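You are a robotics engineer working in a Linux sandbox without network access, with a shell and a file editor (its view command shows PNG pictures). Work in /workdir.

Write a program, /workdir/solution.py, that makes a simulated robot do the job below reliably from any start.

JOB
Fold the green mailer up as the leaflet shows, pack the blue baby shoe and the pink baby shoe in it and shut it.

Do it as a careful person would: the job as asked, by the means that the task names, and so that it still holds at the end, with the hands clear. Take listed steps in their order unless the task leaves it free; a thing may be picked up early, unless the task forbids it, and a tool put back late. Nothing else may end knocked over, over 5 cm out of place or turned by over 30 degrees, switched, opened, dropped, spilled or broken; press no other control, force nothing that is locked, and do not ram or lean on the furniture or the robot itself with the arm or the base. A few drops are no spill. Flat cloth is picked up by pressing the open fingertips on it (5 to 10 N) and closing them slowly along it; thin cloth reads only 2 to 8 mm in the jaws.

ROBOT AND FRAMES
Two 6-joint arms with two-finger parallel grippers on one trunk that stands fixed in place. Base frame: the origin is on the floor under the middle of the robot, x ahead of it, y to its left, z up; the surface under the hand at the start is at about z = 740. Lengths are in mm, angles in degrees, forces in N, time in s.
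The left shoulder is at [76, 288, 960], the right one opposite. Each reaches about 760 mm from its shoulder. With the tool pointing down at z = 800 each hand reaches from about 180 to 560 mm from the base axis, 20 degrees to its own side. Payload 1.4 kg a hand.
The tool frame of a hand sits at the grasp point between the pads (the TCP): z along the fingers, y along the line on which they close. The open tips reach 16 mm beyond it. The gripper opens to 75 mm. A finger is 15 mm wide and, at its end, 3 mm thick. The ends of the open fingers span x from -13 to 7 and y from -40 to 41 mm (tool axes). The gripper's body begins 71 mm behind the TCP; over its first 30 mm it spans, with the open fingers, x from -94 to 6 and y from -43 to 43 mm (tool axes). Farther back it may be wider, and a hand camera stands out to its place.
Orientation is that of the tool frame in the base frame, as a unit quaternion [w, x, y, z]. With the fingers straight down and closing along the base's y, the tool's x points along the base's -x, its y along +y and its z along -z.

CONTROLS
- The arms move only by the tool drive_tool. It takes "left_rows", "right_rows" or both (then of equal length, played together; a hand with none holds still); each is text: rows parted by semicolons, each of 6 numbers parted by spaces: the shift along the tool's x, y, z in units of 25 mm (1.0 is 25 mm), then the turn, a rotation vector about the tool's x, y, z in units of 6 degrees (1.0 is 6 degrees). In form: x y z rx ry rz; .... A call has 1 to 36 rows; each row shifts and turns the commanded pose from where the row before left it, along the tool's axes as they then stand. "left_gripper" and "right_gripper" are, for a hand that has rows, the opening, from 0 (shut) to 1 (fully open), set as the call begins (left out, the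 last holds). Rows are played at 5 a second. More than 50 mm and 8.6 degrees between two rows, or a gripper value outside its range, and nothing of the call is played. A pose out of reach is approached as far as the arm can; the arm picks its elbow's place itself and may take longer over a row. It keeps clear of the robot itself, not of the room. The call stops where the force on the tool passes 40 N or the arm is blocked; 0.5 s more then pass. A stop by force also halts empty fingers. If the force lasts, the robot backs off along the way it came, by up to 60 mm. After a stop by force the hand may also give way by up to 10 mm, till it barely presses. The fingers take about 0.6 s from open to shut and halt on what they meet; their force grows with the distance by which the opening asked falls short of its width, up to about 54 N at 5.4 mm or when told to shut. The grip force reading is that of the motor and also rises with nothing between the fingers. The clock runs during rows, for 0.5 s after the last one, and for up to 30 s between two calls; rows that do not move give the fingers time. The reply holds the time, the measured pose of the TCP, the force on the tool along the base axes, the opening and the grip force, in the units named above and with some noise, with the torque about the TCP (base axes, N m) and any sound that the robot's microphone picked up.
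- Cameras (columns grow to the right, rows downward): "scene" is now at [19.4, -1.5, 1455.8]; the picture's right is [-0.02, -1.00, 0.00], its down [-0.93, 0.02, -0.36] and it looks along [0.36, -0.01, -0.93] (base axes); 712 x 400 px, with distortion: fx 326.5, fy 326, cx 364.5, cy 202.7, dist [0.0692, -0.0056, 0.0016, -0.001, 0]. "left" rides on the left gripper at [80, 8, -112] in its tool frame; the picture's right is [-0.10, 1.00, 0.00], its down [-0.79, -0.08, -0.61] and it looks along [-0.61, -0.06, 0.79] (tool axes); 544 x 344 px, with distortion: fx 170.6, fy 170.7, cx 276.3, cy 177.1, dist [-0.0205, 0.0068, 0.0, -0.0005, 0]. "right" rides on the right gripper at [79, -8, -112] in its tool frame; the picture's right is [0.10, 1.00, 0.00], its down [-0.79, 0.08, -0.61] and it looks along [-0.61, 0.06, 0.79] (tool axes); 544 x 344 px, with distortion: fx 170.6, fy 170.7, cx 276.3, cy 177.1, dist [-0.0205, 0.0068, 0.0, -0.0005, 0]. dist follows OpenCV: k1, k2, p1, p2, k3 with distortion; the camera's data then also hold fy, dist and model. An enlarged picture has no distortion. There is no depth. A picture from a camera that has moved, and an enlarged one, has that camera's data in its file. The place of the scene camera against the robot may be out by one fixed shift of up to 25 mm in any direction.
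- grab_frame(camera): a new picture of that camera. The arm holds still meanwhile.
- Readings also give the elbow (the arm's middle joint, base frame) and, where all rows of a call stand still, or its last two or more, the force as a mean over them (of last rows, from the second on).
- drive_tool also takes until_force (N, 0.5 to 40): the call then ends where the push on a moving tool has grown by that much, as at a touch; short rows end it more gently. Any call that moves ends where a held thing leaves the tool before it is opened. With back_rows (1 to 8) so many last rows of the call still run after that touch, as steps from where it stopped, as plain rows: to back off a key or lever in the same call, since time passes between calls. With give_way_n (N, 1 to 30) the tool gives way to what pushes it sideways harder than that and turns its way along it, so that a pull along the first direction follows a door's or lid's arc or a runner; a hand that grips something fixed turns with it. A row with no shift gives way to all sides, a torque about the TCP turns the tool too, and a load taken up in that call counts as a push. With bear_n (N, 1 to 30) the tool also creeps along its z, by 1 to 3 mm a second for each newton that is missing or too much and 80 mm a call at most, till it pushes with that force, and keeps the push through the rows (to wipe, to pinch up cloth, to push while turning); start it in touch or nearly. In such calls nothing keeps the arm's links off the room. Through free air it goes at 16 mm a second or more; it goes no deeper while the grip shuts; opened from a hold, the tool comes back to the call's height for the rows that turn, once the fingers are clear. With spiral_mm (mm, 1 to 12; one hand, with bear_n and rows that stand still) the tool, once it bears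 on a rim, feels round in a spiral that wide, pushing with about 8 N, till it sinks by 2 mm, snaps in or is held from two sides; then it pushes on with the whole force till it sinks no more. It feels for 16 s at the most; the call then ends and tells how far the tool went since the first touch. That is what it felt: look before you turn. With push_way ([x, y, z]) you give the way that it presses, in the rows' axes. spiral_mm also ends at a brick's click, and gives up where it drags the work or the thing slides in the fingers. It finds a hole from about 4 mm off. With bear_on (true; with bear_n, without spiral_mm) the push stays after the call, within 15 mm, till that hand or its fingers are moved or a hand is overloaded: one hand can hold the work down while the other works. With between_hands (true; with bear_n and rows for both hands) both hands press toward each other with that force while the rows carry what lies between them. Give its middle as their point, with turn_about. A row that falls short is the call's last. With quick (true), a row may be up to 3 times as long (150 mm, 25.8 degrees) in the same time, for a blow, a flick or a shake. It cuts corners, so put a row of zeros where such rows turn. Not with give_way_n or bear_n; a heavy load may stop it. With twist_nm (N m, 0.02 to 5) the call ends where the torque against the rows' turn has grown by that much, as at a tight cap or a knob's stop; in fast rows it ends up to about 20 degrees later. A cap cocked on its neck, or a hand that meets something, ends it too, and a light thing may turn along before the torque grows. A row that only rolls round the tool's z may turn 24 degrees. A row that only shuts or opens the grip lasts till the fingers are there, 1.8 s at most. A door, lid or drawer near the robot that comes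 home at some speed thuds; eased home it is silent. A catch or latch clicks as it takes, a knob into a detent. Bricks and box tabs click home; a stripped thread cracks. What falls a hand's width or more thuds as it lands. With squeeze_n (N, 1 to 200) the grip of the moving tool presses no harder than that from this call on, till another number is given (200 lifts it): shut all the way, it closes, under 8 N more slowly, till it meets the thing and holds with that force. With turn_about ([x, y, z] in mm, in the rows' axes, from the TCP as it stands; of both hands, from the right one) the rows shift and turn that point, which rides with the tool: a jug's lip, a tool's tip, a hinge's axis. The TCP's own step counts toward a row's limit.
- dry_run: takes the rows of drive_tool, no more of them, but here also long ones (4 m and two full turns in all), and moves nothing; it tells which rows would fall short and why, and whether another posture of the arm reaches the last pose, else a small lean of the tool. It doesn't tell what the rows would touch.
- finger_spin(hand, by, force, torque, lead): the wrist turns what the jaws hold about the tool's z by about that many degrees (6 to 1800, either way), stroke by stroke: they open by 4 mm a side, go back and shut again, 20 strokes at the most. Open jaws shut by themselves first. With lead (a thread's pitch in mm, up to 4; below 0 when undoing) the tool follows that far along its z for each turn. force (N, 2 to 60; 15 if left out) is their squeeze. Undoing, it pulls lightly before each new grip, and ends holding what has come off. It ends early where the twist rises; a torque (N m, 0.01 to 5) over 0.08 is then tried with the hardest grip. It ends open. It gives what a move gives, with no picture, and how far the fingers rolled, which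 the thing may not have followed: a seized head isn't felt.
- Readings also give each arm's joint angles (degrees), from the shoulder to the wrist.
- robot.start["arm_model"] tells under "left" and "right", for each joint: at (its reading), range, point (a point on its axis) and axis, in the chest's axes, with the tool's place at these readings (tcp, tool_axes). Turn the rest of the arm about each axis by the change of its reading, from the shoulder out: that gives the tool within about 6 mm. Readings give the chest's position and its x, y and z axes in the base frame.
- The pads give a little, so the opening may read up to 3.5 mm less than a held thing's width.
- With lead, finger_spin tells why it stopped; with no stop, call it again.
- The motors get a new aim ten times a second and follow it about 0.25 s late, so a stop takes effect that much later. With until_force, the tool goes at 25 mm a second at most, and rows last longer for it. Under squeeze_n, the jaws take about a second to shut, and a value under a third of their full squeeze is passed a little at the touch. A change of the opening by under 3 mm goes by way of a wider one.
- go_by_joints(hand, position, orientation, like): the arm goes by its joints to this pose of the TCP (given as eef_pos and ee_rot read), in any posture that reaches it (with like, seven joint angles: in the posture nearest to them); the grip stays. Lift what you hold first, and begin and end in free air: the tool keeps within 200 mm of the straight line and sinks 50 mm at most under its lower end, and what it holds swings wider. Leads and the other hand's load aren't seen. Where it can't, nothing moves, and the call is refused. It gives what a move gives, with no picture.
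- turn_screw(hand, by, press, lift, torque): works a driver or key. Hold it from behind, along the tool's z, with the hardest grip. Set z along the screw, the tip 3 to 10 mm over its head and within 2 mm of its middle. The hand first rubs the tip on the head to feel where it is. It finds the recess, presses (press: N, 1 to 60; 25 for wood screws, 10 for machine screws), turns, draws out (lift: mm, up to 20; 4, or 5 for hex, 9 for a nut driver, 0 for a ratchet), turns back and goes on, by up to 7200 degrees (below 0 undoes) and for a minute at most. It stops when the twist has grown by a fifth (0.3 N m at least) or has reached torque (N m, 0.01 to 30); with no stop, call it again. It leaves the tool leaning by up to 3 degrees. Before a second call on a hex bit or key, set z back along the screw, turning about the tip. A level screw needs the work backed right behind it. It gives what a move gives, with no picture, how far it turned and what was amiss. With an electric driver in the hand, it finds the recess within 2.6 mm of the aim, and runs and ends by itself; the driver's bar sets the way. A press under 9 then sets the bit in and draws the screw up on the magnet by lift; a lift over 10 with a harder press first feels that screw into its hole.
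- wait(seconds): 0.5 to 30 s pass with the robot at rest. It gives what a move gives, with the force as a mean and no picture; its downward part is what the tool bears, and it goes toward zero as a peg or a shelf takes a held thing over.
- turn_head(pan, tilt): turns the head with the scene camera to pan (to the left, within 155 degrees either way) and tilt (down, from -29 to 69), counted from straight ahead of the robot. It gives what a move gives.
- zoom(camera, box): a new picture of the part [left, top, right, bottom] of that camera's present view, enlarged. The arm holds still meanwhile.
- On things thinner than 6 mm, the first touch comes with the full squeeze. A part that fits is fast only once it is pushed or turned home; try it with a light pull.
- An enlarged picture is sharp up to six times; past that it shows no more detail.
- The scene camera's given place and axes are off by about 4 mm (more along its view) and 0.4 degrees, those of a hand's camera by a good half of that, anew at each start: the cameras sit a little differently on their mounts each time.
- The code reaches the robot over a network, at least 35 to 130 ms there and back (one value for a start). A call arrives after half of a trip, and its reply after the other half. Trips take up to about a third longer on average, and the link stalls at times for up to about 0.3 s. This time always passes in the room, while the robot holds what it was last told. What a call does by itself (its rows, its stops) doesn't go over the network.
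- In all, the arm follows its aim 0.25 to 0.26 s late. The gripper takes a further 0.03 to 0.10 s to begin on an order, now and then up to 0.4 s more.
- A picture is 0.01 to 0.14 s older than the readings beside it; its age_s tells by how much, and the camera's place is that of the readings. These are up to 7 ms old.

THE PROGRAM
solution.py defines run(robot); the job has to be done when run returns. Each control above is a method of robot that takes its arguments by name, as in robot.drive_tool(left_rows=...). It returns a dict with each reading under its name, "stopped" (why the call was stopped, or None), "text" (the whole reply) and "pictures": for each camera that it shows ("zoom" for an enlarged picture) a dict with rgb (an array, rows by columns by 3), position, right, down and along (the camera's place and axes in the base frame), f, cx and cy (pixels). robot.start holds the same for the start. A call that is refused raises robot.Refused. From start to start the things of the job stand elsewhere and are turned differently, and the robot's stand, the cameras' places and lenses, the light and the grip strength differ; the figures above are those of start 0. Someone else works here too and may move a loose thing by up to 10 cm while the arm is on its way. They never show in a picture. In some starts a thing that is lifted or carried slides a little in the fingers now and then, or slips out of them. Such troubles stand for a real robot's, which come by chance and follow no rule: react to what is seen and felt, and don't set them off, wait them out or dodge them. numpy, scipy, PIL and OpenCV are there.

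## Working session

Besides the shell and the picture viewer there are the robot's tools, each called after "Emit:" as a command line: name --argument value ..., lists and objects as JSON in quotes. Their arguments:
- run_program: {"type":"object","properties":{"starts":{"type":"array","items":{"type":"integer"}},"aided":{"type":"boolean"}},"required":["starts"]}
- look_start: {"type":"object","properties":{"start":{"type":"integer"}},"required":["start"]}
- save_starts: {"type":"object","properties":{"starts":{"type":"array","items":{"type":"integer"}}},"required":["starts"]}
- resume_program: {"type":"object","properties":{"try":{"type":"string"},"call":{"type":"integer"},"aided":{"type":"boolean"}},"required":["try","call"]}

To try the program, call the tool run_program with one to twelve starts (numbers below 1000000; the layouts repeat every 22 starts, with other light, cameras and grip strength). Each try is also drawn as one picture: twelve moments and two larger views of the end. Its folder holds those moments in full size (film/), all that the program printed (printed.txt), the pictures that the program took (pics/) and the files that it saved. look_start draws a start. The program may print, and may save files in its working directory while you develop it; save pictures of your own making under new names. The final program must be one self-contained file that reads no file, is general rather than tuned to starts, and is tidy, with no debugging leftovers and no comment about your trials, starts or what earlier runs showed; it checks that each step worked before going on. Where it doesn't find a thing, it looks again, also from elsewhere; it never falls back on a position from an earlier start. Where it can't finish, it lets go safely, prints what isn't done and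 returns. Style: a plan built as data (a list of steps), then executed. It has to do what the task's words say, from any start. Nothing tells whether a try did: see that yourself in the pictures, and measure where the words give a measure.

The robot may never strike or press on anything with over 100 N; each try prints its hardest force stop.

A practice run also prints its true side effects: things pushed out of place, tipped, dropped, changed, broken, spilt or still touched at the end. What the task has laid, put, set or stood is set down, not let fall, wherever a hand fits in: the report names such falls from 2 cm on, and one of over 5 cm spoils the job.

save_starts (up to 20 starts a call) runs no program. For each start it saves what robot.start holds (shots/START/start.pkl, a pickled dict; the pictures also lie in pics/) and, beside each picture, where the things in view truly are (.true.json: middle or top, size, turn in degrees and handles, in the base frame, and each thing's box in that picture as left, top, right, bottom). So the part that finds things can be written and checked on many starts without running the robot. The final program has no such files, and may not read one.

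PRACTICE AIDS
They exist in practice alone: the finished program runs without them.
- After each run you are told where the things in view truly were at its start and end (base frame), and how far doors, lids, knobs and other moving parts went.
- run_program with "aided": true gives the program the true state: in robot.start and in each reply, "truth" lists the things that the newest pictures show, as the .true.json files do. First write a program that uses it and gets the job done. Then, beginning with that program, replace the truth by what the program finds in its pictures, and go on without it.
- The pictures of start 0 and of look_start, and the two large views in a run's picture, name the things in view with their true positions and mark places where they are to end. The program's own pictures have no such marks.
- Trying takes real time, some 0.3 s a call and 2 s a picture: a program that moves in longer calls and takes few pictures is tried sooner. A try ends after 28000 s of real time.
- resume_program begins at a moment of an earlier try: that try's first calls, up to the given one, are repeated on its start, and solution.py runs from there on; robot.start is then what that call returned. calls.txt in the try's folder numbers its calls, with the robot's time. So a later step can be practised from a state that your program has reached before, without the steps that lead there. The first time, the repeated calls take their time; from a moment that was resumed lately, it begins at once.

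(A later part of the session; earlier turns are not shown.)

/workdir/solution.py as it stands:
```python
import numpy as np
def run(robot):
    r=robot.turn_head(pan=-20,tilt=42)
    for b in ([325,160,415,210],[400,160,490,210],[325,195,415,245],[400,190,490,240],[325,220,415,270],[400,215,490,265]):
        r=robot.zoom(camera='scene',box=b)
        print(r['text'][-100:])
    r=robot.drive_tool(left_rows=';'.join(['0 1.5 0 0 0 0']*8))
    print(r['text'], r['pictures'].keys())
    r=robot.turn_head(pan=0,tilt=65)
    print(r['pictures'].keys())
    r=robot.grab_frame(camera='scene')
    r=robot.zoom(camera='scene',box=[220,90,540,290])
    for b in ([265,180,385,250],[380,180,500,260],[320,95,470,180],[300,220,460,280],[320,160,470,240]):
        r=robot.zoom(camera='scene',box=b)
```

View /workdir/pics/leaf.png

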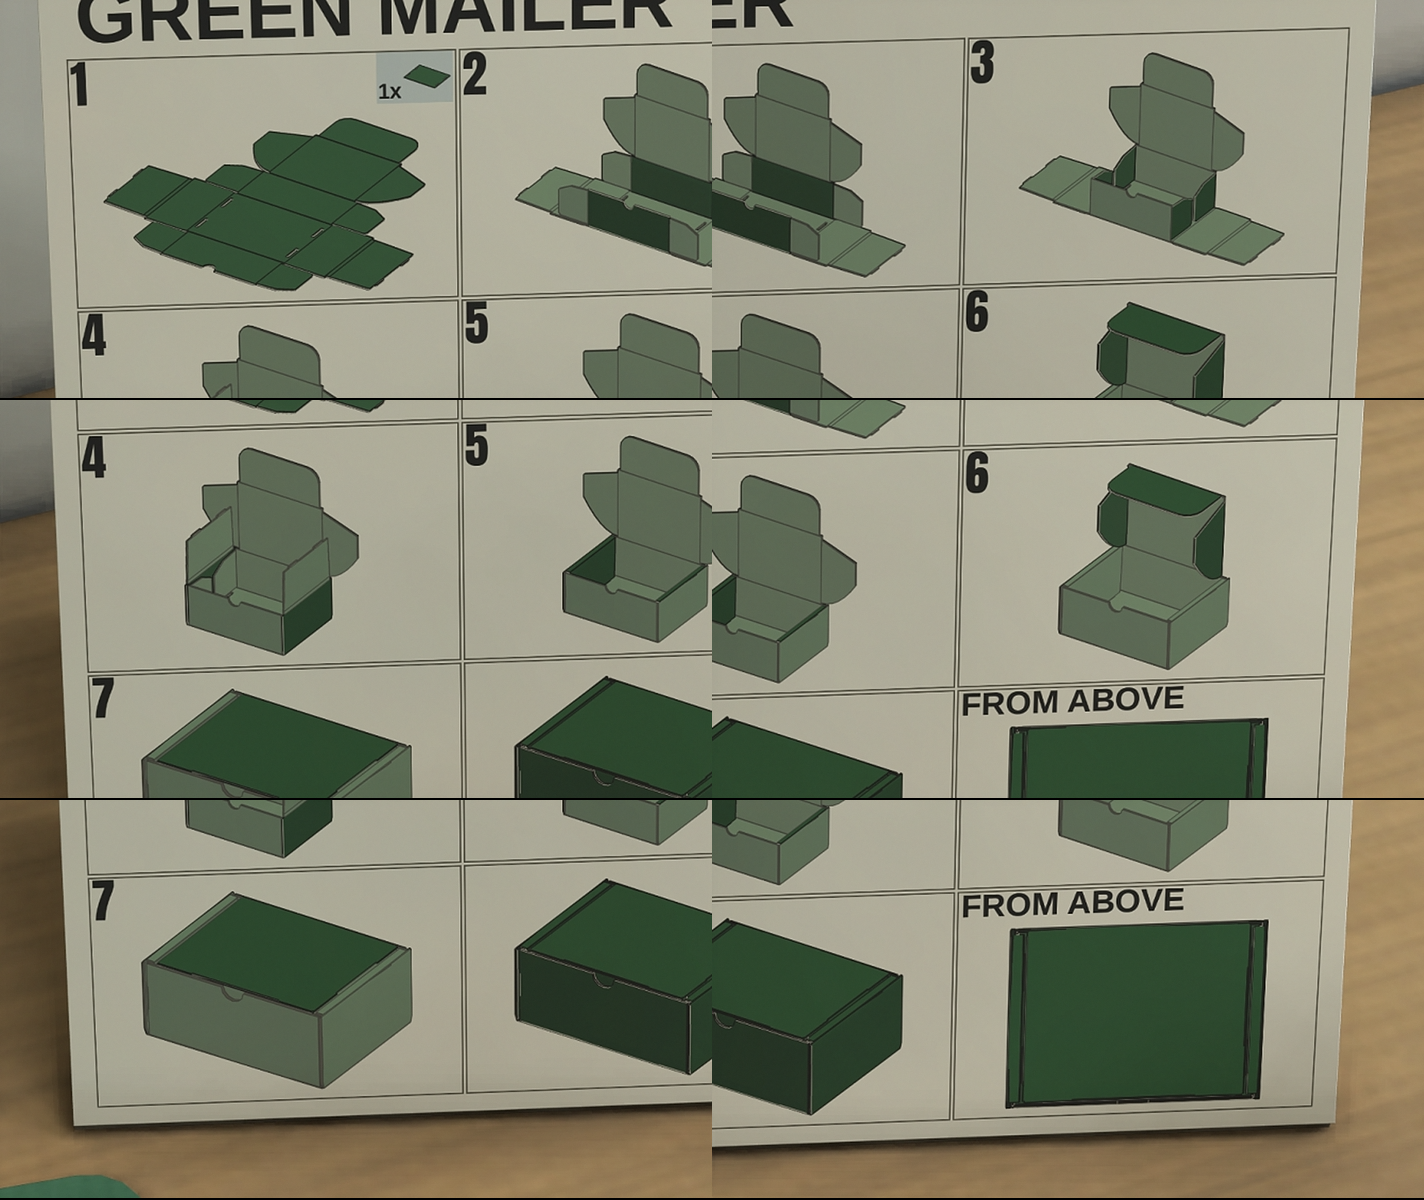

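View /workdir/pics/blank.png

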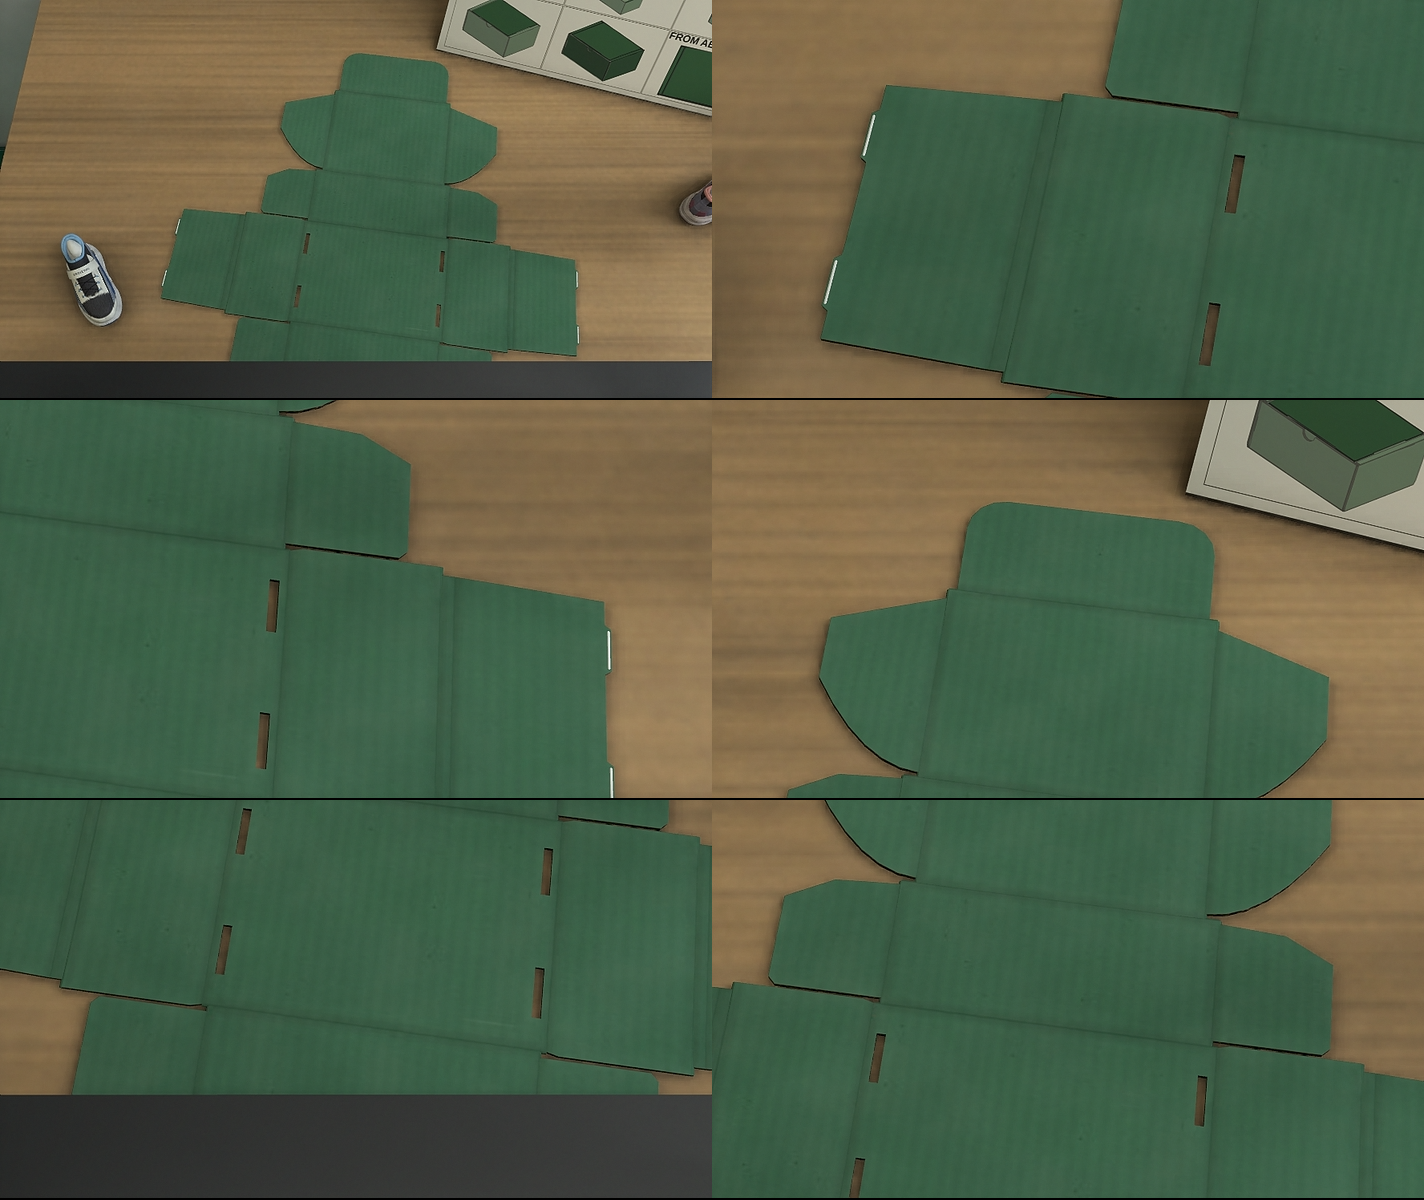

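```bash
cd /workdir; python3 -c "
from PIL import Image
import json,pickle,numpy as np
W=Image.new('RGB',(534*3,300*4))
for i in range(12):
    W.paste(Image.open(f'shots/{i}/pics/000_scene.png').resize((534,300)),(534*(i%3),300*(i//3)))
W.save('pics/all.png')
for i in range(20):
    T={}
    for c in ('scene','left','right'):
        for t in json.load(open(f'shots/{i}/pics/000_{c}.true.json'))['things']: T[t['name']]=t
    s=pickle.load(open(f'shots/{i}/start.pkl','rb'))
    print(i,s['left_eef_pos'],s['right_eef_pos'],s['chest position'],s['head pan, tilt'])
    for n,t in T.items():
        if 'moves' not in t: print('    ',n,t.get('centre',t.get('top')),t.get('size'),t.get('yaw'))
"
```

```text
0 [324.8, 84.4, 952.9] [271.2, -580.6, 953.9] [0.0, -0.0, 960.1] [-1.3, 68.8]
     green mailer [287.0, -49.0, 741.0] [176.0, 128.0, 3.0] -98.0
     blue baby shoe [279.0, 275.0, 768.0] [111.0, 46.0, 55.0] -154.0
     green mailer inside [291.0, -50.0, 743.0] [132.0, 101.0] -98.0
     pink baby shoe [393.0, -482.0, 768.0] [111.0, 46.0, 55.0] -59.0
     yellow duster [305.0, -650.0, 757.0] None None
1 [297.2, 261.7, 952.3] [376.7, -445.7, 949.2] [0.0, 0.1, 960.0] [19.6, 62.9]
     green mailer [433.0, 162.0, 741.0] [176.0, 128.0, 3.0] -117.0
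     blue baby shoe [353.0, 404.0, 768.0] [111.0, 46.0, 55.0] -23.0
     green mailer inside [436.0, 160.0, 743.0] [132.0, 101.0] -117.0
     pink baby shoe [440.0, -321.0, 768.0] [111.0, 46.0, 55.0] -150.0
     yellow duster [405.0, -500.0, 757.0] None None
2 [236.4, 606.8, 953.3] [385.2, -420.3, 947.5] [0.3, -0.0, 959.8] [23.9, 66.0]
     green mailer [507.0, 203.0, 741.0] [176.0, 128.0, 3.0] 171.0
     blue baby shoe [492.0, 495.0, 768.0] [111.0, 46.0, 55.0] 13.0
     green mailer inside [506.0, 199.0, 743.0] [132.0, 101.0] 171.0
     pink baby shoe [348.0, -257.0, 768.0] [111.0, 46.0, 55.0] -145.0
     yellow duster [405.0, -500.0, 757.0] None None
3 [318.8, 98.6, 953.1] [300.1, -147.6, 1000.0] [0.2, -0.0, 960.0] [2.2, 61.3]
     green mailer [488.0, -71.0, 741.0] [176.0, 128.0, 3.0] 53.0
     blue baby shoe [442.0, 264.0, 768.0] [111.0, 46.0, 55.0] -112.0
     green mailer inside [484.0, -68.0, 743.0] [132.0, 101.0] 53.0
     pink baby shoe [348.0, -352.0, 768.0] [111.0, 46.0, 55.0] -164.0
4 [311.9, 123.3, 986.9] [307.1, -132.3, 1004.2] [-0.0, 0.1, 960.1] [-9.3, 63.3]
     green mailer [342.0, -59.0, 741.0] [176.0, 128.0, 3.0] -54.0
     blue baby shoe [545.0, 338.0, 768.0] [111.0, 46.0, 55.0] 73.0
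     green mailer inside [346.0, -57.0, 743.0] [132.0, 101.0] -54.0
     pink baby shoe [312.0, -331.0, 768.0] [111.0, 46.0, 55.0] -64.0
5 [321.4, 231.0, 952.6] [269.2, -51.4, 952.8] [0.1, -0.1, 959.9] [2.2, 60.1]
     green mailer [385.0, 57.0, 741.0] [176.0, 128.0, 3.0] -5.0
     blue baby shoe [322.0, 467.0, 768.0] [111.0, 46.0, 55.0] -162.0
     green mailer inside [385.0, 61.0, 743.0] [132.0, 101.0] -5.0
     pink baby shoe [368.0, -302.0, 768.0] [111.0, 46.0, 55.0] -19.0
6 [344.0, 195.7, 952.5] [278.7, -435.7, 951.9] [-0.2, 0.1, 960.2] [12.8, 66.0]
     green mailer [443.0, 74.0, 741.0] [176.0, 128.0, 3.0] -155.0
     blue baby shoe [455.0, 422.0, 768.0] [111.0, 46.0, 55.0] 132.0
     green mailer inside [445.0, 70.0, 743.0] [132.0, 101.0] -155.0
     pink baby shoe [340.0, -368.0, 768.0] [111.0, 46.0, 55.0] 80.0
     yellow duster [355.0, -550.0, 757.0] None None
7 [323.2, 329.1, 952.5] [300.6, -389.3, 950.9] [0.1, 0.1, 960.1] [14.1, 60.5]
     green mailer [407.0, 171.0, 741.0] [176.0, 128.0, 3.0] -70.0
     blue baby shoe [365.0, 456.0, 768.0] [111.0, 46.0, 55.0] 163.0
     green mailer inside [411.0, 173.0, 743.0] [132.0, 101.0] -70.0
     pink baby shoe [502.0, -261.0, 768.0] [111.0, 46.0, 55.0] -174.0
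     yellow duster [405.0, -550.0, 757.0] None None
8 [286.0, 571.8, 953.2] [361.1, -473.0, 952.9] [0.0, -0.0, 960.0] [-10.3, 67.1]
     green mailer [413.0, 105.0, 741.0] [176.0, 128.0, 3.0] -52.0
     blue baby shoe [447.0, 395.0, 768.0] [111.0, 46.0, 55.0] 67.0
     green mailer inside [416.0, 108.0, 743.0] [132.0, 101.0] -52.0
     pink baby shoe [416.0, -344.0, 768.0] [111.0, 46.0, 55.0] -26.0
     yellow duster [305.0, -550.0, 757.0] None None
     leaflet [633.0, -352.0, 873.0] [420.0, 193.0, 265.0] -82.0
9 [319.8, 233.5, 998.1] [296.1, -397.8, 950.7] [-0.1, -0.1, 959.9] [20.0, 63.1]
     green mailer [436.0, 136.0, 741.0] [176.0, 128.0, 3.0] -122.0
     blue baby shoe [297.0, 466.0, 768.0] [111.0, 46.0, 55.0] -146.0
     green mailer inside [440.0, 134.0, 743.0] [132.0, 101.0] -122.0
     pink baby shoe [372.0, -291.0, 768.0] [111.0, 46.0, 55.0] 63.0
     yellow duster [305.0, -550.0, 757.0] None None
     leaflet [636.0, -323.0, 873.0] [420.0, 193.0, 265.0] -71.0
10 [257.3, 97.0, 1005.1] [347.5, -188.2, 952.7] [-0.0, -0.1, 959.9] [-0.6, 65.1]
     green mailer [354.0, 1.0, 741.0] [176.0, 128.0, 3.0] -72.0
     blue baby shoe [371.0, 321.0, 768.0] [111.0, 46.0, 55.0] -153.0
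     green mailer inside [358.0, 2.0, 743.0] [132.0, 101.0] -72.0
     pink baby shoe [318.0, -359.0, 768.0] [111.0, 46.0, 55.0] -20.0
11 [293.2, 410.4, 952.5] [359.5, -246.3, 952.8] [0.0, -0.1, 960.1] [2.7, 49.4]
     green mailer [498.0, -157.0, 741.0] [176.0, 128.0, 3.0] 18.0
     blue baby shoe [412.0, 362.0, 768.0] [111.0, 46.0, 55.0] -112.0
     green mailer inside [497.0, -154.0, 743.0] [132.0, 101.0] 18.0
     pink baby shoe [400.0, -449.0, 768.0] [111.0, 46.0, 55.0] 103.0
12 [312.5, 119.3, 1001.6] [292.1, -161.7, 997.4] [-0.1, -0.2, 960.2] [5.2, 62.8]
     green mailer [386.0, -37.0, 741.0] [176.0, 128.0, 3.0] -80.0
     blue baby shoe [400.0, 349.0, 768.0] [111.0, 46.0, 55.0] -22.0
     green mailer inside [390.0, -37.0, 743.0] [132.0, 101.0] -80.0
     pink baby shoe [468.0, -381.0, 768.0] [111.0, 46.0, 55.0] -26.0
13 [328.9, 222.3, 978.2] [293.5, -411.3, 951.1] [-0.0, -0.0, 960.0] [5.9, 57.0]
     green mailer [426.0, 120.0, 741.0] [176.0, 128.0, 3.0] -76.0
     blue baby shoe [558.0, 469.0, 768.0] [111.0, 46.0, 55.0] -179.0
     green mailer inside [430.0, 121.0, 743.0] [132.0, 101.0] -76.0
     pink baby shoe [538.0, -248.0, 768.0] [111.0, 46.0, 55.0] 1.0
     yellow duster [455.0, -500.0, 757.0] None None
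14 [270.9, 33.5, 981.9] [240.9, -599.7, 953.8] [0.1, -0.1, 959.9] [-10.6, 58.9]
     green mailer [502.0, -160.0, 741.0] [176.0, 128.0, 3.0] 19.0
     blue baby shoe [343.0, 278.0, 768.0] [111.0, 46.0, 55.0] -44.0
     green mailer inside [500.0, -156.0, 743.0] [132.0, 101.0] 19.0
     pink baby shoe [305.0, -538.0, 768.0] [111.0, 46.0, 55.0] -23.0
     yellow duster [355.0, -700.0, 757.0] None None
15 [286.3, 418.5, 951.2] [310.3, -245.4, 1015.5] [0.1, 0.1, 959.9] [-21.5, 68.8]
     green mailer [443.0, -108.0, 741.0] [176.0, 128.0, 3.0] 10.0
     blue baby shoe [425.0, 320.0, 768.0] [111.0, 46.0, 55.0] 151.0
     green mailer inside [442.0, -104.0, 743.0] [132.0, 101.0] 10.0
     pink baby shoe [412.0, -431.0, 768.0] [111.0, 46.0, 55.0] -132.0
16 [317.6, 109.9, 989.6] [352.3, -179.3, 952.9] [0.0, -0.1, 960.0] [-14.9, 66.0]
     green mailer [309.0, -39.0, 741.0] [176.0, 128.0, 3.0] -54.0
     blue baby shoe [331.0, 274.0, 768.0] [111.0, 46.0, 55.0] -146.0
     green mailer inside [312.0, -37.0, 743.0] [132.0, 101.0] -54.0
     pink baby shoe [367.0, -373.0, 768.0] [111.0, 46.0, 55.0] -1.0
17 [242.9, 484.8, 988.5] [276.5, -440.4, 952.0] [-0.0, 0.1, 959.9] [10.7, 59.9]
     green mailer [486.0, 44.0, 741.0] [176.0, 128.0, 3.0] 129.0
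     blue baby shoe [528.0, 386.0, 768.0] [111.0, 46.0, 55.0] -147.0
     green mailer inside [483.0, 41.0, 743.0] [132.0, 101.0] 129.0
     pink baby shoe [592.0, -239.0, 768.0] [111.0, 46.0, 55.0] 32.0
     yellow duster [455.0, -500.0, 757.0] None None
18 [360.5, 291.2, 952.8] [368.4, -460.2, 950.1] [0.1, 0.2, 959.9] [-4.8, 52.9]
     green mailer [408.0, 102.0, 741.0] [176.0, 128.0, 3.0] -62.0
     blue baby shoe [363.0, 413.0, 768.0] [111.0, 46.0, 55.0] 168.0
     green mailer inside [412.0, 104.0, 743.0] [132.0, 101.0] -62.0
     pink baby shoe [419.0, -274.0, 768.0] [111.0, 46.0, 55.0] -178.0
     yellow duster [405.0, -500.0, 757.0] None None
19 [308.9, 542.2, 953.6] [320.1, -100.7, 952.8] [-0.0, 0.2, 960.0] [6.4, 58.9]
     green mailer [459.0, 28.0, 741.0] [176.0, 128.0, 3.0] 32.0
     blue baby shoe [581.0, 346.0, 768.0] [111.0, 46.0, 55.0] -69.0
     green mailer inside [457.0, 31.0, 743.0] [132.0, 101.0] 32.0
     pink baby shoe [466.0, -256.0, 768.0] [111.0, 46.0, 55.0] -68.0
```

View /workdir/pics/all.png

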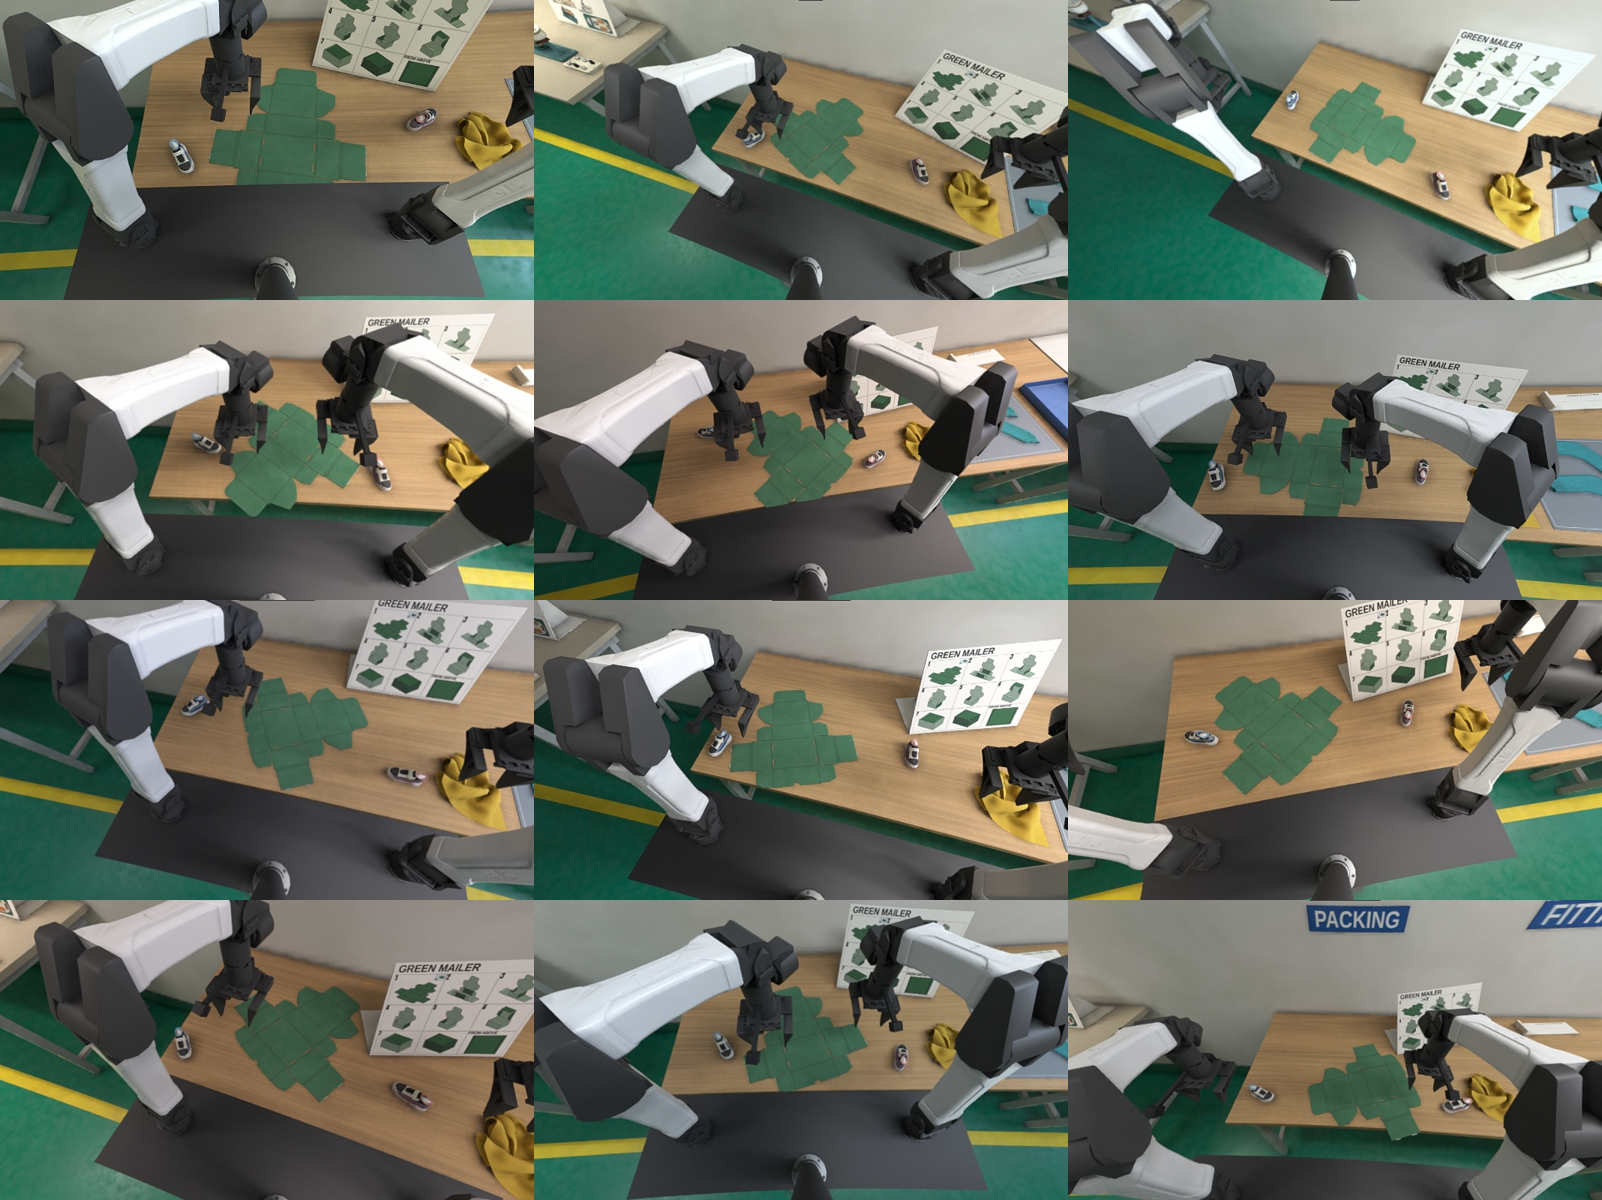

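```bash
mkdir -p /workdir/dev && cd /workdir && cat > dev/lib0.py <<'E'
import time, pickle
import numpy as np, cv2
from scipy.spatial.transform import Rotation as Rot
np.set_printoptions(precision=1, suppress=True, linewidth=200)
A = lambda *v: np.array(v, float)
def unit(v): v=np.asarray(v,float); return v/np.linalg.norm(v)
def rot(axis,deg): return Rot.from_rotvec(unit(axis)*np.radians(deg)).as_matrix()
def quat(q): return Rot.from_quat([q[1],q[2],q[3],q[0]]).as_matrix()
def rv(R): return Rot.from_matrix(R).as_rotvec()
def frame(z,x):
    z=unit(z); x=unit(np.asarray(x,float)-np.dot(x,z)*z); return np.column_stack([x,np.cross(z,x),z])
DOWN=frame([0,0,-1],[-1,0,0])
class Bot:
    def __init__(s,robot):
        s.r=robot; s.last=robot.start
        s.cmd={h:s.pose(h) for h in ('left','right')}
    def pose(s,h): return np.array(s.last[h+'_eef_pos'],float), quat(s.last[h+'_ee_rot'])
    def rows(s,h,path,mm=30,deg=6):
        p,R=s.cmd[h]; out=[]
        for q,Q in path:
            q=np.asarray(q,float); Q=R if Q is None else Q
            w=rv(R.T@Q); n=max(1,int(np.ceil(max(np.linalg.norm(q-p)/mm,np.degrees(np.linalg.norm(w))/deg)-1e-6)))
            p0=p
            for i in range(1,n+1):
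                pn=p0+(q-p0)*i/n
                out.append(np.r_[R.T@(pn-p)/25,np.degrees(w/n)/6]); p=pn; R=R@Rot.from_rotvec(w/n).as_matrix()
        s.cmd[h]=(p,R); return out
    def go(s,left=None,right=None,mm=30,deg=6,lg=None,rg=None,say=True,**kw):
        rows={h:s.rows(h,pa,mm,deg) for h,pa in (('left',left),('right',right)) if pa is not None}
        n=max(map(len,rows.values()))
        for h in rows: rows[h]+= [np.zeros(6)]*(n-len(rows[h]))
        for k in range(0,n,36):
            a={h+'_rows':';'.join(' '.join('%.4f'%x for x in r) for r in rows[h][k:k+36]) for h in rows}
            if lg is not None: a['left_gripper']=lg
            if rg is not None: a['right_gripper']=rg
            s.last=s.r.drive_tool(**a,**kw)
            if s.last['stopped']:
                print('STOP',s.last['stopped']); break
        if say:
            for h in rows:
                p,R=s.pose(h)
                print('t%.1f'%s.last['time'],h,'cmd',s.cmd[h][0],'err',p-s.cmd[h][0],np.degrees(rv(R@s.cmd[h][1].T)),'F',s.last[h+'_wrist_force'],'w',s.last[h+'_gripper_width'],'q',np.round(s.last[h+'_joint angles']))
        return s.last
    def look(s,cam,box=None):
        r=s.r.zoom(camera=cam,box=box) if box else s.r.grab_frame(camera=cam)
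        s.seen=r
        return r['pictures']['zoom' if box else cam]
    def zoom_at(s,p,half,ref):
        u=proj(ref,p); f=ref['f']*half/np.linalg.norm(p-ref['position'])
        H,W=ref['rgb'].shape[:2]; a=W/H
        return [int(max(0,u[0]-f*a)),int(max(0,u[1]-f)),int(min(W,u[0]+f*a)),int(min(H,u[1]+f))]
def proj(c,P):
    d=np.asarray(P,float)-c['position']; z=d@c['along']; x=d@c['right']/z; y=d@c['down']/z
    if c.get('dist') is not None:
        k1,k2,p1,p2,k3=c['dist']; r2=x*x+y*y; k=1+r2*(k1+r2*(k2+r2*k3))
        x,y=x*k+2*p1*x*y+p2*(r2+2*x*x), y*k+p1*(r2+2*y*y)+2*p2*x*y
    return np.stack([c['cx']+c['f']*x,c['cy']+c.get('fy',c['f'])*y],-1)
E
cat > dev/mk.sh <<'E'
#!/bin/bash
cd /workdir; cat "$@" > solution.py; python3 -m py_compile solution.py
E
chmod +x dev/mk.sh
cat > dev/mont.py <<'E'
#!/usr/bin/env python3
import sys,glob
from PIL import Image,ImageDraw
# mont.py cols width files...
c=int(sys.argv[1]); w=int(sys.argv[2]); fs=[f for a in sys.argv[3:] for f in sorted(glob.glob(a))]
ims=[Image.open(f).convert('RGB') for f in fs]
ims=[i.resize((w,int(i.height*w/i.width)),Image.LANCZOS) for i in ims]
h=max(i.height for i in ims)
W=Image.new('RGB',(w*c,h*((len(ims)+c-1)//c)))
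for k,(i,f) in enumerate(zip(ims,fs)):
    ImageDraw.Draw(i).text((3,3),f.split('/')[-1],fill=(255,255,0)); W.paste(i,(w*(k%c),h*(k//c)))
W.save('/workdir/pics/m.png'); print(W.size,len(fs))
E
chmod +x dev/mont.py
cat > dev/e.py <<'E'
def run(robot):
    b=Bot(robot)
    for k in range(3): b.go(left=[b.cmd['left']],right=[b.cmd['right']])
    b.go(left=[(A(330,120,900),DOWN)],right=[(A(330,-200,900),DOWN)])
    for k in range(3): b.go(left=[b.cmd['left']],right=[b.cmd['right']])
    robot.turn_head(pan=0,tilt=62)
    c=b.look('scene')
    b.look('left'); b.look('right')
    # side views of the left gripper
    R=frame([0.5,-1,0],[0,0,1])
    b.go(left=[(A(400,60,1000),R)],right=[(A(300,-400,950),DOWN)])
    b.look('scene',b.zoom_at(b.pose('left')[0]-60*R[:,2],110,c))
    R=frame([0.5,-1,0],[-1,0,0.2])
    b.go(left=[(A(400,60,1000),R)])
    b.look('scene',b.zoom_at(b.pose('left')[0]-60*R[:,2],110,c))
    b.look('scene',b.zoom_at(b.pose('left')[0]-20*R[:,2],45,c))
    b.go(left=[b.cmd['left']]*4,lg=0)
    b.look('scene',b.zoom_at(b.pose('left')[0]-20*R[:,2],45,c))
    R=frame([0.5,-1,0],[0.6,0,0.8])
    b.go(left=[(A(400,60,1000),R)])
    b.look('scene',b.zoom_at(b.pose('left')[0]-60*R[:,2],110,c))
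    b.look('scene',b.zoom_at(b.pose('left')[0]-20*R[:,2],45,c))
    b.look('left')
    print(b.last['text'])
E
dev/mk.sh dev/lib0.py dev/e.py
```

```text
(no output)
```

Emit:
run_program --starts '[12]' --aided true

```text
start 12: the program ran to its end; ended at 21 s after 22 calls; force stops 0; side effects: none; picture: runs/004_start12/film.png
truly, at the start (base frame, mm): green mailer middle [386.0, -37.0, 741.0], turned -80.0 degrees; blue baby shoe middle [400.0, 349.0, 768.0], turned -22.0 degrees; green mailer inside top [390.0, -37.0, 743.0], turned -80.0 degrees; pink baby shoe middle [468.0, -381.0, 768.0], turned -26.0 degrees; green mailer right front ear middle [309.0, -167.0, 741.0], turned to -0.0 degrees (shut 90.0, open 0.0); green mailer left wall top middle [356.0, 125.0, 741.0], turned to 0.0 degrees (shut 90.0, open 0.0); green mailer left inner wall middle [349.0, 163.0, 741.0], turned to 0.0 degrees (shut 90.0, open 0.0); green mailer left outer wall middle [363.0, 86.0, 741.0], turned to -0.0 degrees (shut 90.0, open 0.0); green mailer left front ear middle [268.0, 57.0, 741.0], turned to -0.0 degrees (shut 90.0, open 0.0); green mailer front wall middle [288.0, -55.0, 741.0], turned to 0.0 degrees (shut 90.0, open 0.0); green mailer right outer wall middle [409.0, -160.0, 741.0], turned to 0.0 degrees (shut 90.0, open 0.0); green mailer right wall top middle [416.0, -199.0, 741.0], turned to 0.0 degrees (shut 90.0, open 0.0); green mailer right inner wall middle [423.0, -238.0, 741.0], turned to 0.0 degrees (shut 90.0, open 0.0); green mailer left back ear middle [463.0, 93.0, 741.0], turned to 0.0 degrees (shut 90.0, open 0.0); green mailer right back ear middle [504.0, -131.0, 741.0], turned to 0.0 degrees (shut 90.0,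 open 0.0); green mailer back wall middle [485.0, -19.0, 741.0], turned to -0.0 degrees (shut 90.0, open 0.0)
truly, at the end (base frame, mm): green mailer middle [386.0, -37.0, 741.0], turned -80.0 degrees; blue baby shoe middle [400.0, 349.0, 768.0], turned -22.0 degrees; green mailer inside top [390.0, -37.0, 743.0], turned -80.0 degrees; pink baby shoe middle [468.0, -381.0, 768.0], turned -26.0 degrees; green mailer left outer wall middle [363.0, 86.0, 741.0], turned to -0.0 degrees (shut 90.0, open 0.0); green mailer left wall top middle [356.0, 125.0, 741.0], turned to 0.0 degrees (shut 90.0, open 0.0); green mailer left back ear middle [463.0, 93.0, 741.0], turned to 0.0 degrees (shut 90.0, open 0.0); green mailer left inner wall middle [349.0, 163.0, 741.0], turned to 0.0 degrees (shut 90.0, open 0.0); green mailer left front ear middle [268.0, 57.0, 741.0], turned to -0.0 degrees (shut 90.0, open 0.0); green mailer back wall middle [485.0, -19.0, 741.0], turned to -0.0 degrees (shut 90.0, open 0.0); green mailer front wall middle [288.0, -55.0, 741.0], turned to 0.0 degrees (shut 90.0, open 0.0); green mailer left lid wing middle [564.0, 102.0, 741.0], turned to 0.0 degrees (shut 90.0, open 0.0); green mailer right inner wall middle [423.0, -238.0, 741.0], turned to 0.0 degrees (shut 90.0, open 0.0); yellow duster middle [405.0, -600.0, 757.0]; green mailer lid middle [582.0, -1.0, 741.0], turned to -0.0 degrees (shut 90.0, open 0.0); green mailer right wall top middle [416.0, -199.0, 741.0], turned to 0.0 degrees (shut 90.0, open 0.0)
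truly, parts that move: green mailer right front ear turns from 90 (shut) to 0 (open) degrees: -0 at the start, -0 to -0 on the way, -0 at the end; green mailer left wall top turns from 90 (shut) to 0 (open) degrees: 0 at the start, 0 to 0 on the way, 0 at the end; green mailer left inner wall turns from 90 (shut) to 0 (open) degrees: 0 at the start, 0 to 0 on the way, 0 at the end; green mailer left outer wall turns from 90 (shut) to 0 (open) degrees: -0 at the start, -0 to -0 on the way, -0 at the end; green mailer left front ear turns from 90 (shut) to 0 (open) degrees: -0 at the start, -0 to -0 on the way, -0 at the end; green mailer front wall turns from 90 (shut) to 0 (open) degrees: 0 at the start, 0 to 0 on the way, 0 at the end; green mailer right outer wall turns from 90 (shut) to 0 (open) degrees: 0 at the start, 0 to 0 on the way, 0 at the end; green mailer right wall top turns from 90 (shut) to 0 (open) degrees: 0 at the start, 0 to 0 on the way, 0 at the end
w 75.2 q [ 17.  15.   0. 106.  60.  90.  18.]
t4.6 left cmd [330. 120. 900.] err [ 0.1 -1.7  0.2] [-0.1  0.1  0.2] F [0.2, -1.4, 1.7] w 74.8 q [30. 22.  0. 96. 62. 90. 30.]
t4.6 right cmd [ 330. -200.  900.] err [-0.7 -1.9  2.1] [ 0.3  0.1 -0.2] F [-0.3, 0.5, 0.6] w 75.2 q [ 17.  15.   0. 106.  59.  90.  17.]
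t5.4 left cmd [330. 120. 900.] err [ 0.1 -1.7  0.2] [-0.1  0.2  0.2] F [-0.6, 0.3, 0.5] w 74.8 q [30. 22.  0. 96. 62. 90. 30.]
t5.4 right cmd [ 330. -200.  900.] err [-0.7 -1.9  2.1] [ 0.3  0.1 -0.2] F [0.0, 0.1, 1.3] w 75.2 q [ 17.  15.   0. 106.  59.  90.  17.]
t6.2 left cmd [330. 120. 900.] err [ 0.  -1.6  0.1] [-0.1  0.2  0.2] F [0.6, -0.2, -0.1] w 74.8 q [30. 22.  0. 96. 62. 90. 30.]
t6.2 right cmd [ 330. -200.  900.] err [-0.8 -1.9  2. ] [ 0.3  0.1 -0.2] F [1.0, 1.4, 0.9] w 75.2 q [ 17.  15.   0. 106.  59.  90.  17.]
t11.9 left cmd [ 400.   60. 1000.] err [-17.5  17.1 -31.8] [ 22.5 -12.2 -21.5] F [3.5, 0.1, -1.1] w 74.8 q [  9.  16.   0. 134. -11.  24. 116.]
t11.9 right cmd [ 300. -400.  950.] err [ 1.4 -2.7 -2. ] [-0.2 -0.1 -0.3] F [-2.7, 0.0, -0.7] w 75.2 q [-20.   7.   0. 104.  68.  90. -19.]
t15.2 left cmd [ 400.   60. 1000.] err [-14.9  15.6 -24.3] [ 21.  -11.8 -21.4] F [-0.4, 0.1, -1.9] w 74.8 q [ 10.  15.   0. 121.  -2.  24.  43.]
t17.2 left cmd [ 400.   60. 1000.] err [-15.9  16.1 -25.4] [ 21.4 -12.5 -21.6] F [2.6, -0.4, -0.6] w 0.2 q [ 10.  15.   0. 121.  -1.  24.  42.]
t20.7 left cmd [ 400.   60. 1000.] err [-15.9  18.  -26.2] [ 30.6 -44.8 -25.4] F [-0.2, -0.6, 1.0] w 0.2 q [  9.  15.   0. 133. -11.  24. 117.]
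time: 20.7
left_eef_pos: [384.1, 78.0, 973.8]
left_ee_rot: [-0.317, -0.515, 0.619, -0.502]
left_wrist_force: [-0.2, -0.6, 1.0]
left_torque: [0.06, -0.04, 0.02]
left_gripper_width: 0.2
left_grip_force: 34.6
left_joint angles: [9.1, 15.3, 0.0, 133.0, -10.8, 23.7, 117.0]
left_elbow: [152.5, 287.6, 1213.7]
left hand out of reach, approached as far as the arm can: row 14 (row 14: joint 6 at its end (1 is at the shoulder); short by 2.0 mm and 3.0 degrees)
right_eef_pos: [301.7, -402.7, 948.1]
right_ee_rot: [0.001, 0.003, 1.0, -0.002]
right_wrist_force: [-0.7, -0.1, 0.1]
right_torque: [-0.04, 0.0, -0.03]
right_gripper_width: 75.2
right_grip_force: 0.0
right_joint angles: [-19.7, 7.1, 0.0, 104.2, 68.5, 90.1, -19.5]
right_elbow: [111.0, -318.7, 1219.0]
left joints allow a turn about the tool's z of: [240.0, 0.0]
chest position: [-0.1, -0.2, 960.2]
chest axes: [[1.0, 0.0, 0.0], [0.0, 1.0, 0.0], [0.0, 0.0, 1.0]]
head pan, tilt: [0.1, 62.0]
```

```bash
cd /workdir; d=$(ls -d runs/* | tail -1); cat $d/printed.txt; ls $d/pics; dev/mont.py 2 712 "$d/pics/*zoom.png"
```

```text
t0.8 left cmd [ 312.5  119.3 1001.6] err [ 0.  -0.1  0.1] [0. 0. 0.] F [0.1, -0.3, 0.5] w 74.8 q [31. 16.  0. 81. 82. 90. 31.]
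t0.8 right cmd [ 292.1 -161.7  997.4] err [-0.1  0.1  0. ] [0.1 0.  0.1] F [0.2, 0.6, 0.0] w 75.2 q [26.  8.  0. 92. 80. 90. 26.]
t1.6 left cmd [ 312.5  119.3 1001.6] err [ 0.  -0.1  0.1] [0. 0. 0.] F [0.0, 0.3, -1.7] w 74.8 q [31. 16.  0. 81. 82. 90. 31.]
t1.6 right cmd [ 292.1 -161.7  997.4] err [-0.1  0.1  0. ] [0.1 0.  0.1] F [-0.3, -0.2, 0.8] w 75.2 q [26.  8.  0. 92. 80. 90. 26.]
t2.4 left cmd [ 312.5  119.3 1001.6] err [ 0.  -0.1  0.1] [0. 0. 0.] F [-0.4, -0.2, -0.5] w 74.8 q [31. 16.  0. 81. 82. 90. 31.]
t2.4 right cmd [ 292.1 -161.7  997.4] err [-0.1  0.1  0. ] [0.1 0.  0.1] F [0.0, 0.0, 0.4] w 75.2 q [26.  8.  0. 92. 80. 90. 26.]
t3.8 left cmd [330. 120. 900.] err [-3.  -0.2  1.9] [0.3 0.9 0.2] F [-0.9, 0.2, 0.9] w 74.8 q [30. 22.  0. 96. 63. 90. 30.]
t3.8 right cmd [ 330. -200.  900.] err [-4.7 -2.3  3.2] [-0.   0.9 -0.6] F [0.2, 0.5, 1.0] w 75.2 q [ 17.  15.   0. 106.  60.  90.  18.]
t4.6 left cmd [330. 120. 900.] err [ 0.1 -1.7  0.2] [-0.1  0.1  0.2] F [0.2, -1.4, 1.7] w 74.8 q [30. 22.  0. 96. 62. 90. 30.]
t4.6 right cmd [ 330. -200.  900.] err [-0.7 -1.9  2.1] [ 0.3  0.1 -0.2] F [-0.3, 0.5, 0.6] w 75.2 q [ 17.  15.   0. 106.  59.  90.  17.]
t5.4 left cmd [330. 120. 900.] err [ 0.1 -1.7  0.2] [-0.1  0.2  0.2] F [-0.6, 0.3, 0.5] w 74.8 q [30. 22.  0. 96. 62. 90. 30.]
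t5.4 right cmd [ 330. -200.  900.] err [-0.7 -1.9  2.1] [ 0.3  0.1 -0.2] F [0.0, 0.1, 1.3] w 75.2 q [ 17.  15.   0. 106.  59.  90.  17.]
t6.2 left cmd [330. 120. 900.] err [ 0.  -1.6  0.1] [-0.1  0.2  0.2] F [0.6, -0.2, -0.1] w 74.8 q [30. 22.  0. 96. 62. 90. 30.]
t6.2 right cmd [ 330. -200.  900.] err [-0.8 -1.9  2. ] [ 0.3  0.1 -0.2] F [1.0, 1.4, 0.9] w 75.2 q [ 17.  15.   0. 106.  59.  90.  17.]
t11.9 left cmd [ 400.   60. 1000.] err [-17.5  17.1 -31.8] [ 22.5 -12.2 -21.5] F [3.5, 0.1, -1.1] w 74.8 q [  9.  16.   0. 134. -11.  24. 116.]
t11.9 right cmd [ 300. -400.  950.] err [ 1.4 -2.7 -2. ] [-0.2 -0.1 -0.3] F [-2.7, 0.0, -0.7] w 75.2 q [-20.   7.   0. 104.  68.  90. -19.]
t15.2 left cmd [ 400.   60. 1000.] err [-14.9  15.6 -24.3] [ 21.  -11.8 -21.4] F [-0.4, 0.1, -1.9] w 74.8 q [ 10.  15.   0. 121.  -2.  24.  43.]
t17.2 left cmd [ 400.   60. 1000.] err [-15.9  16.1 -25.4] [ 21.4 -12.5 -21.6] F [2.6, -0.4, -0.6] w 0.2 q [ 10.  15.   0. 121.  -1.  24.  42.]
t20.7 left cmd [ 400.   60. 1000.] err [-15.9  18.  -26.2] [ 30.6 -44.8 -25.4] F [-0.2, -0.6, 1.0] w 0.2 q [  9.  15.   0. 133. -11.  24. 117.]
time: 20.7
left_eef_pos: [384.1, 78.0, 973.8]
left_ee_rot: [-0.317, -0.515, 0.619, -0.502]
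left_wrist_force: [-0.2, -0.6, 1.0]
left_torque: [0.06, -0.04, 0.02]
left_gripper_width: 0.2
left_grip_force: 34.6
left_joint angles: [9.1, 15.3, 0.0, 133.0, -10.8, 23.7, 117.0]
left_elbow: [152.5, 287.6, 1213.7]
left hand out of reach, approached as far as the arm can: row 14 (row 14: joint 6 at its end (1 is at the shoulder); short by 2.0 mm and 3.0 degrees)
right_eef_pos: [301.7, -402.7, 948.1]
right_ee_rot: [0.001, 0.003, 1.0, -0.002]
right_wrist_force: [-0.7, -0.1, 0.1]
right_torque: [-0.04, 0.0, -0.03]
right_gripper_width: 75.2
right_grip_force: 0.0
right_joint angles: [-19.7, 7.1, 0.0, 104.2, 68.5, 90.1, -19.5]
right_elbow: [111.0, -318.7, 1219.0]
left joints allow a turn about the tool's z of: [240.0, 0.0]
chest position: [-0.1, -0.2, 960.2]
chest axes: [[1.0, 0.0, 0.0], [0.0, 1.0, 0.0], [0.0, 0.0, 1.0]]
head pan, tilt: [0.1, 62.0]
000_left.json
000_left.png
000_right.json
000_right.png
000_scene.json
000_scene.png
010_scene.json
010_scene.png
011_left.json
011_left.png
012_right.json
012_right.png
014_zoom.json
014_zoom.png
017_zoom.json
017_zoom.png
018_zoom.json
018_zoom.png
020_zoom.json
020_zoom.png
023_zoom.json
023_zoom.png
024_zoom.json
024_zoom.png
025_left.json
025_left.png
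(1424, 1194) 6
```

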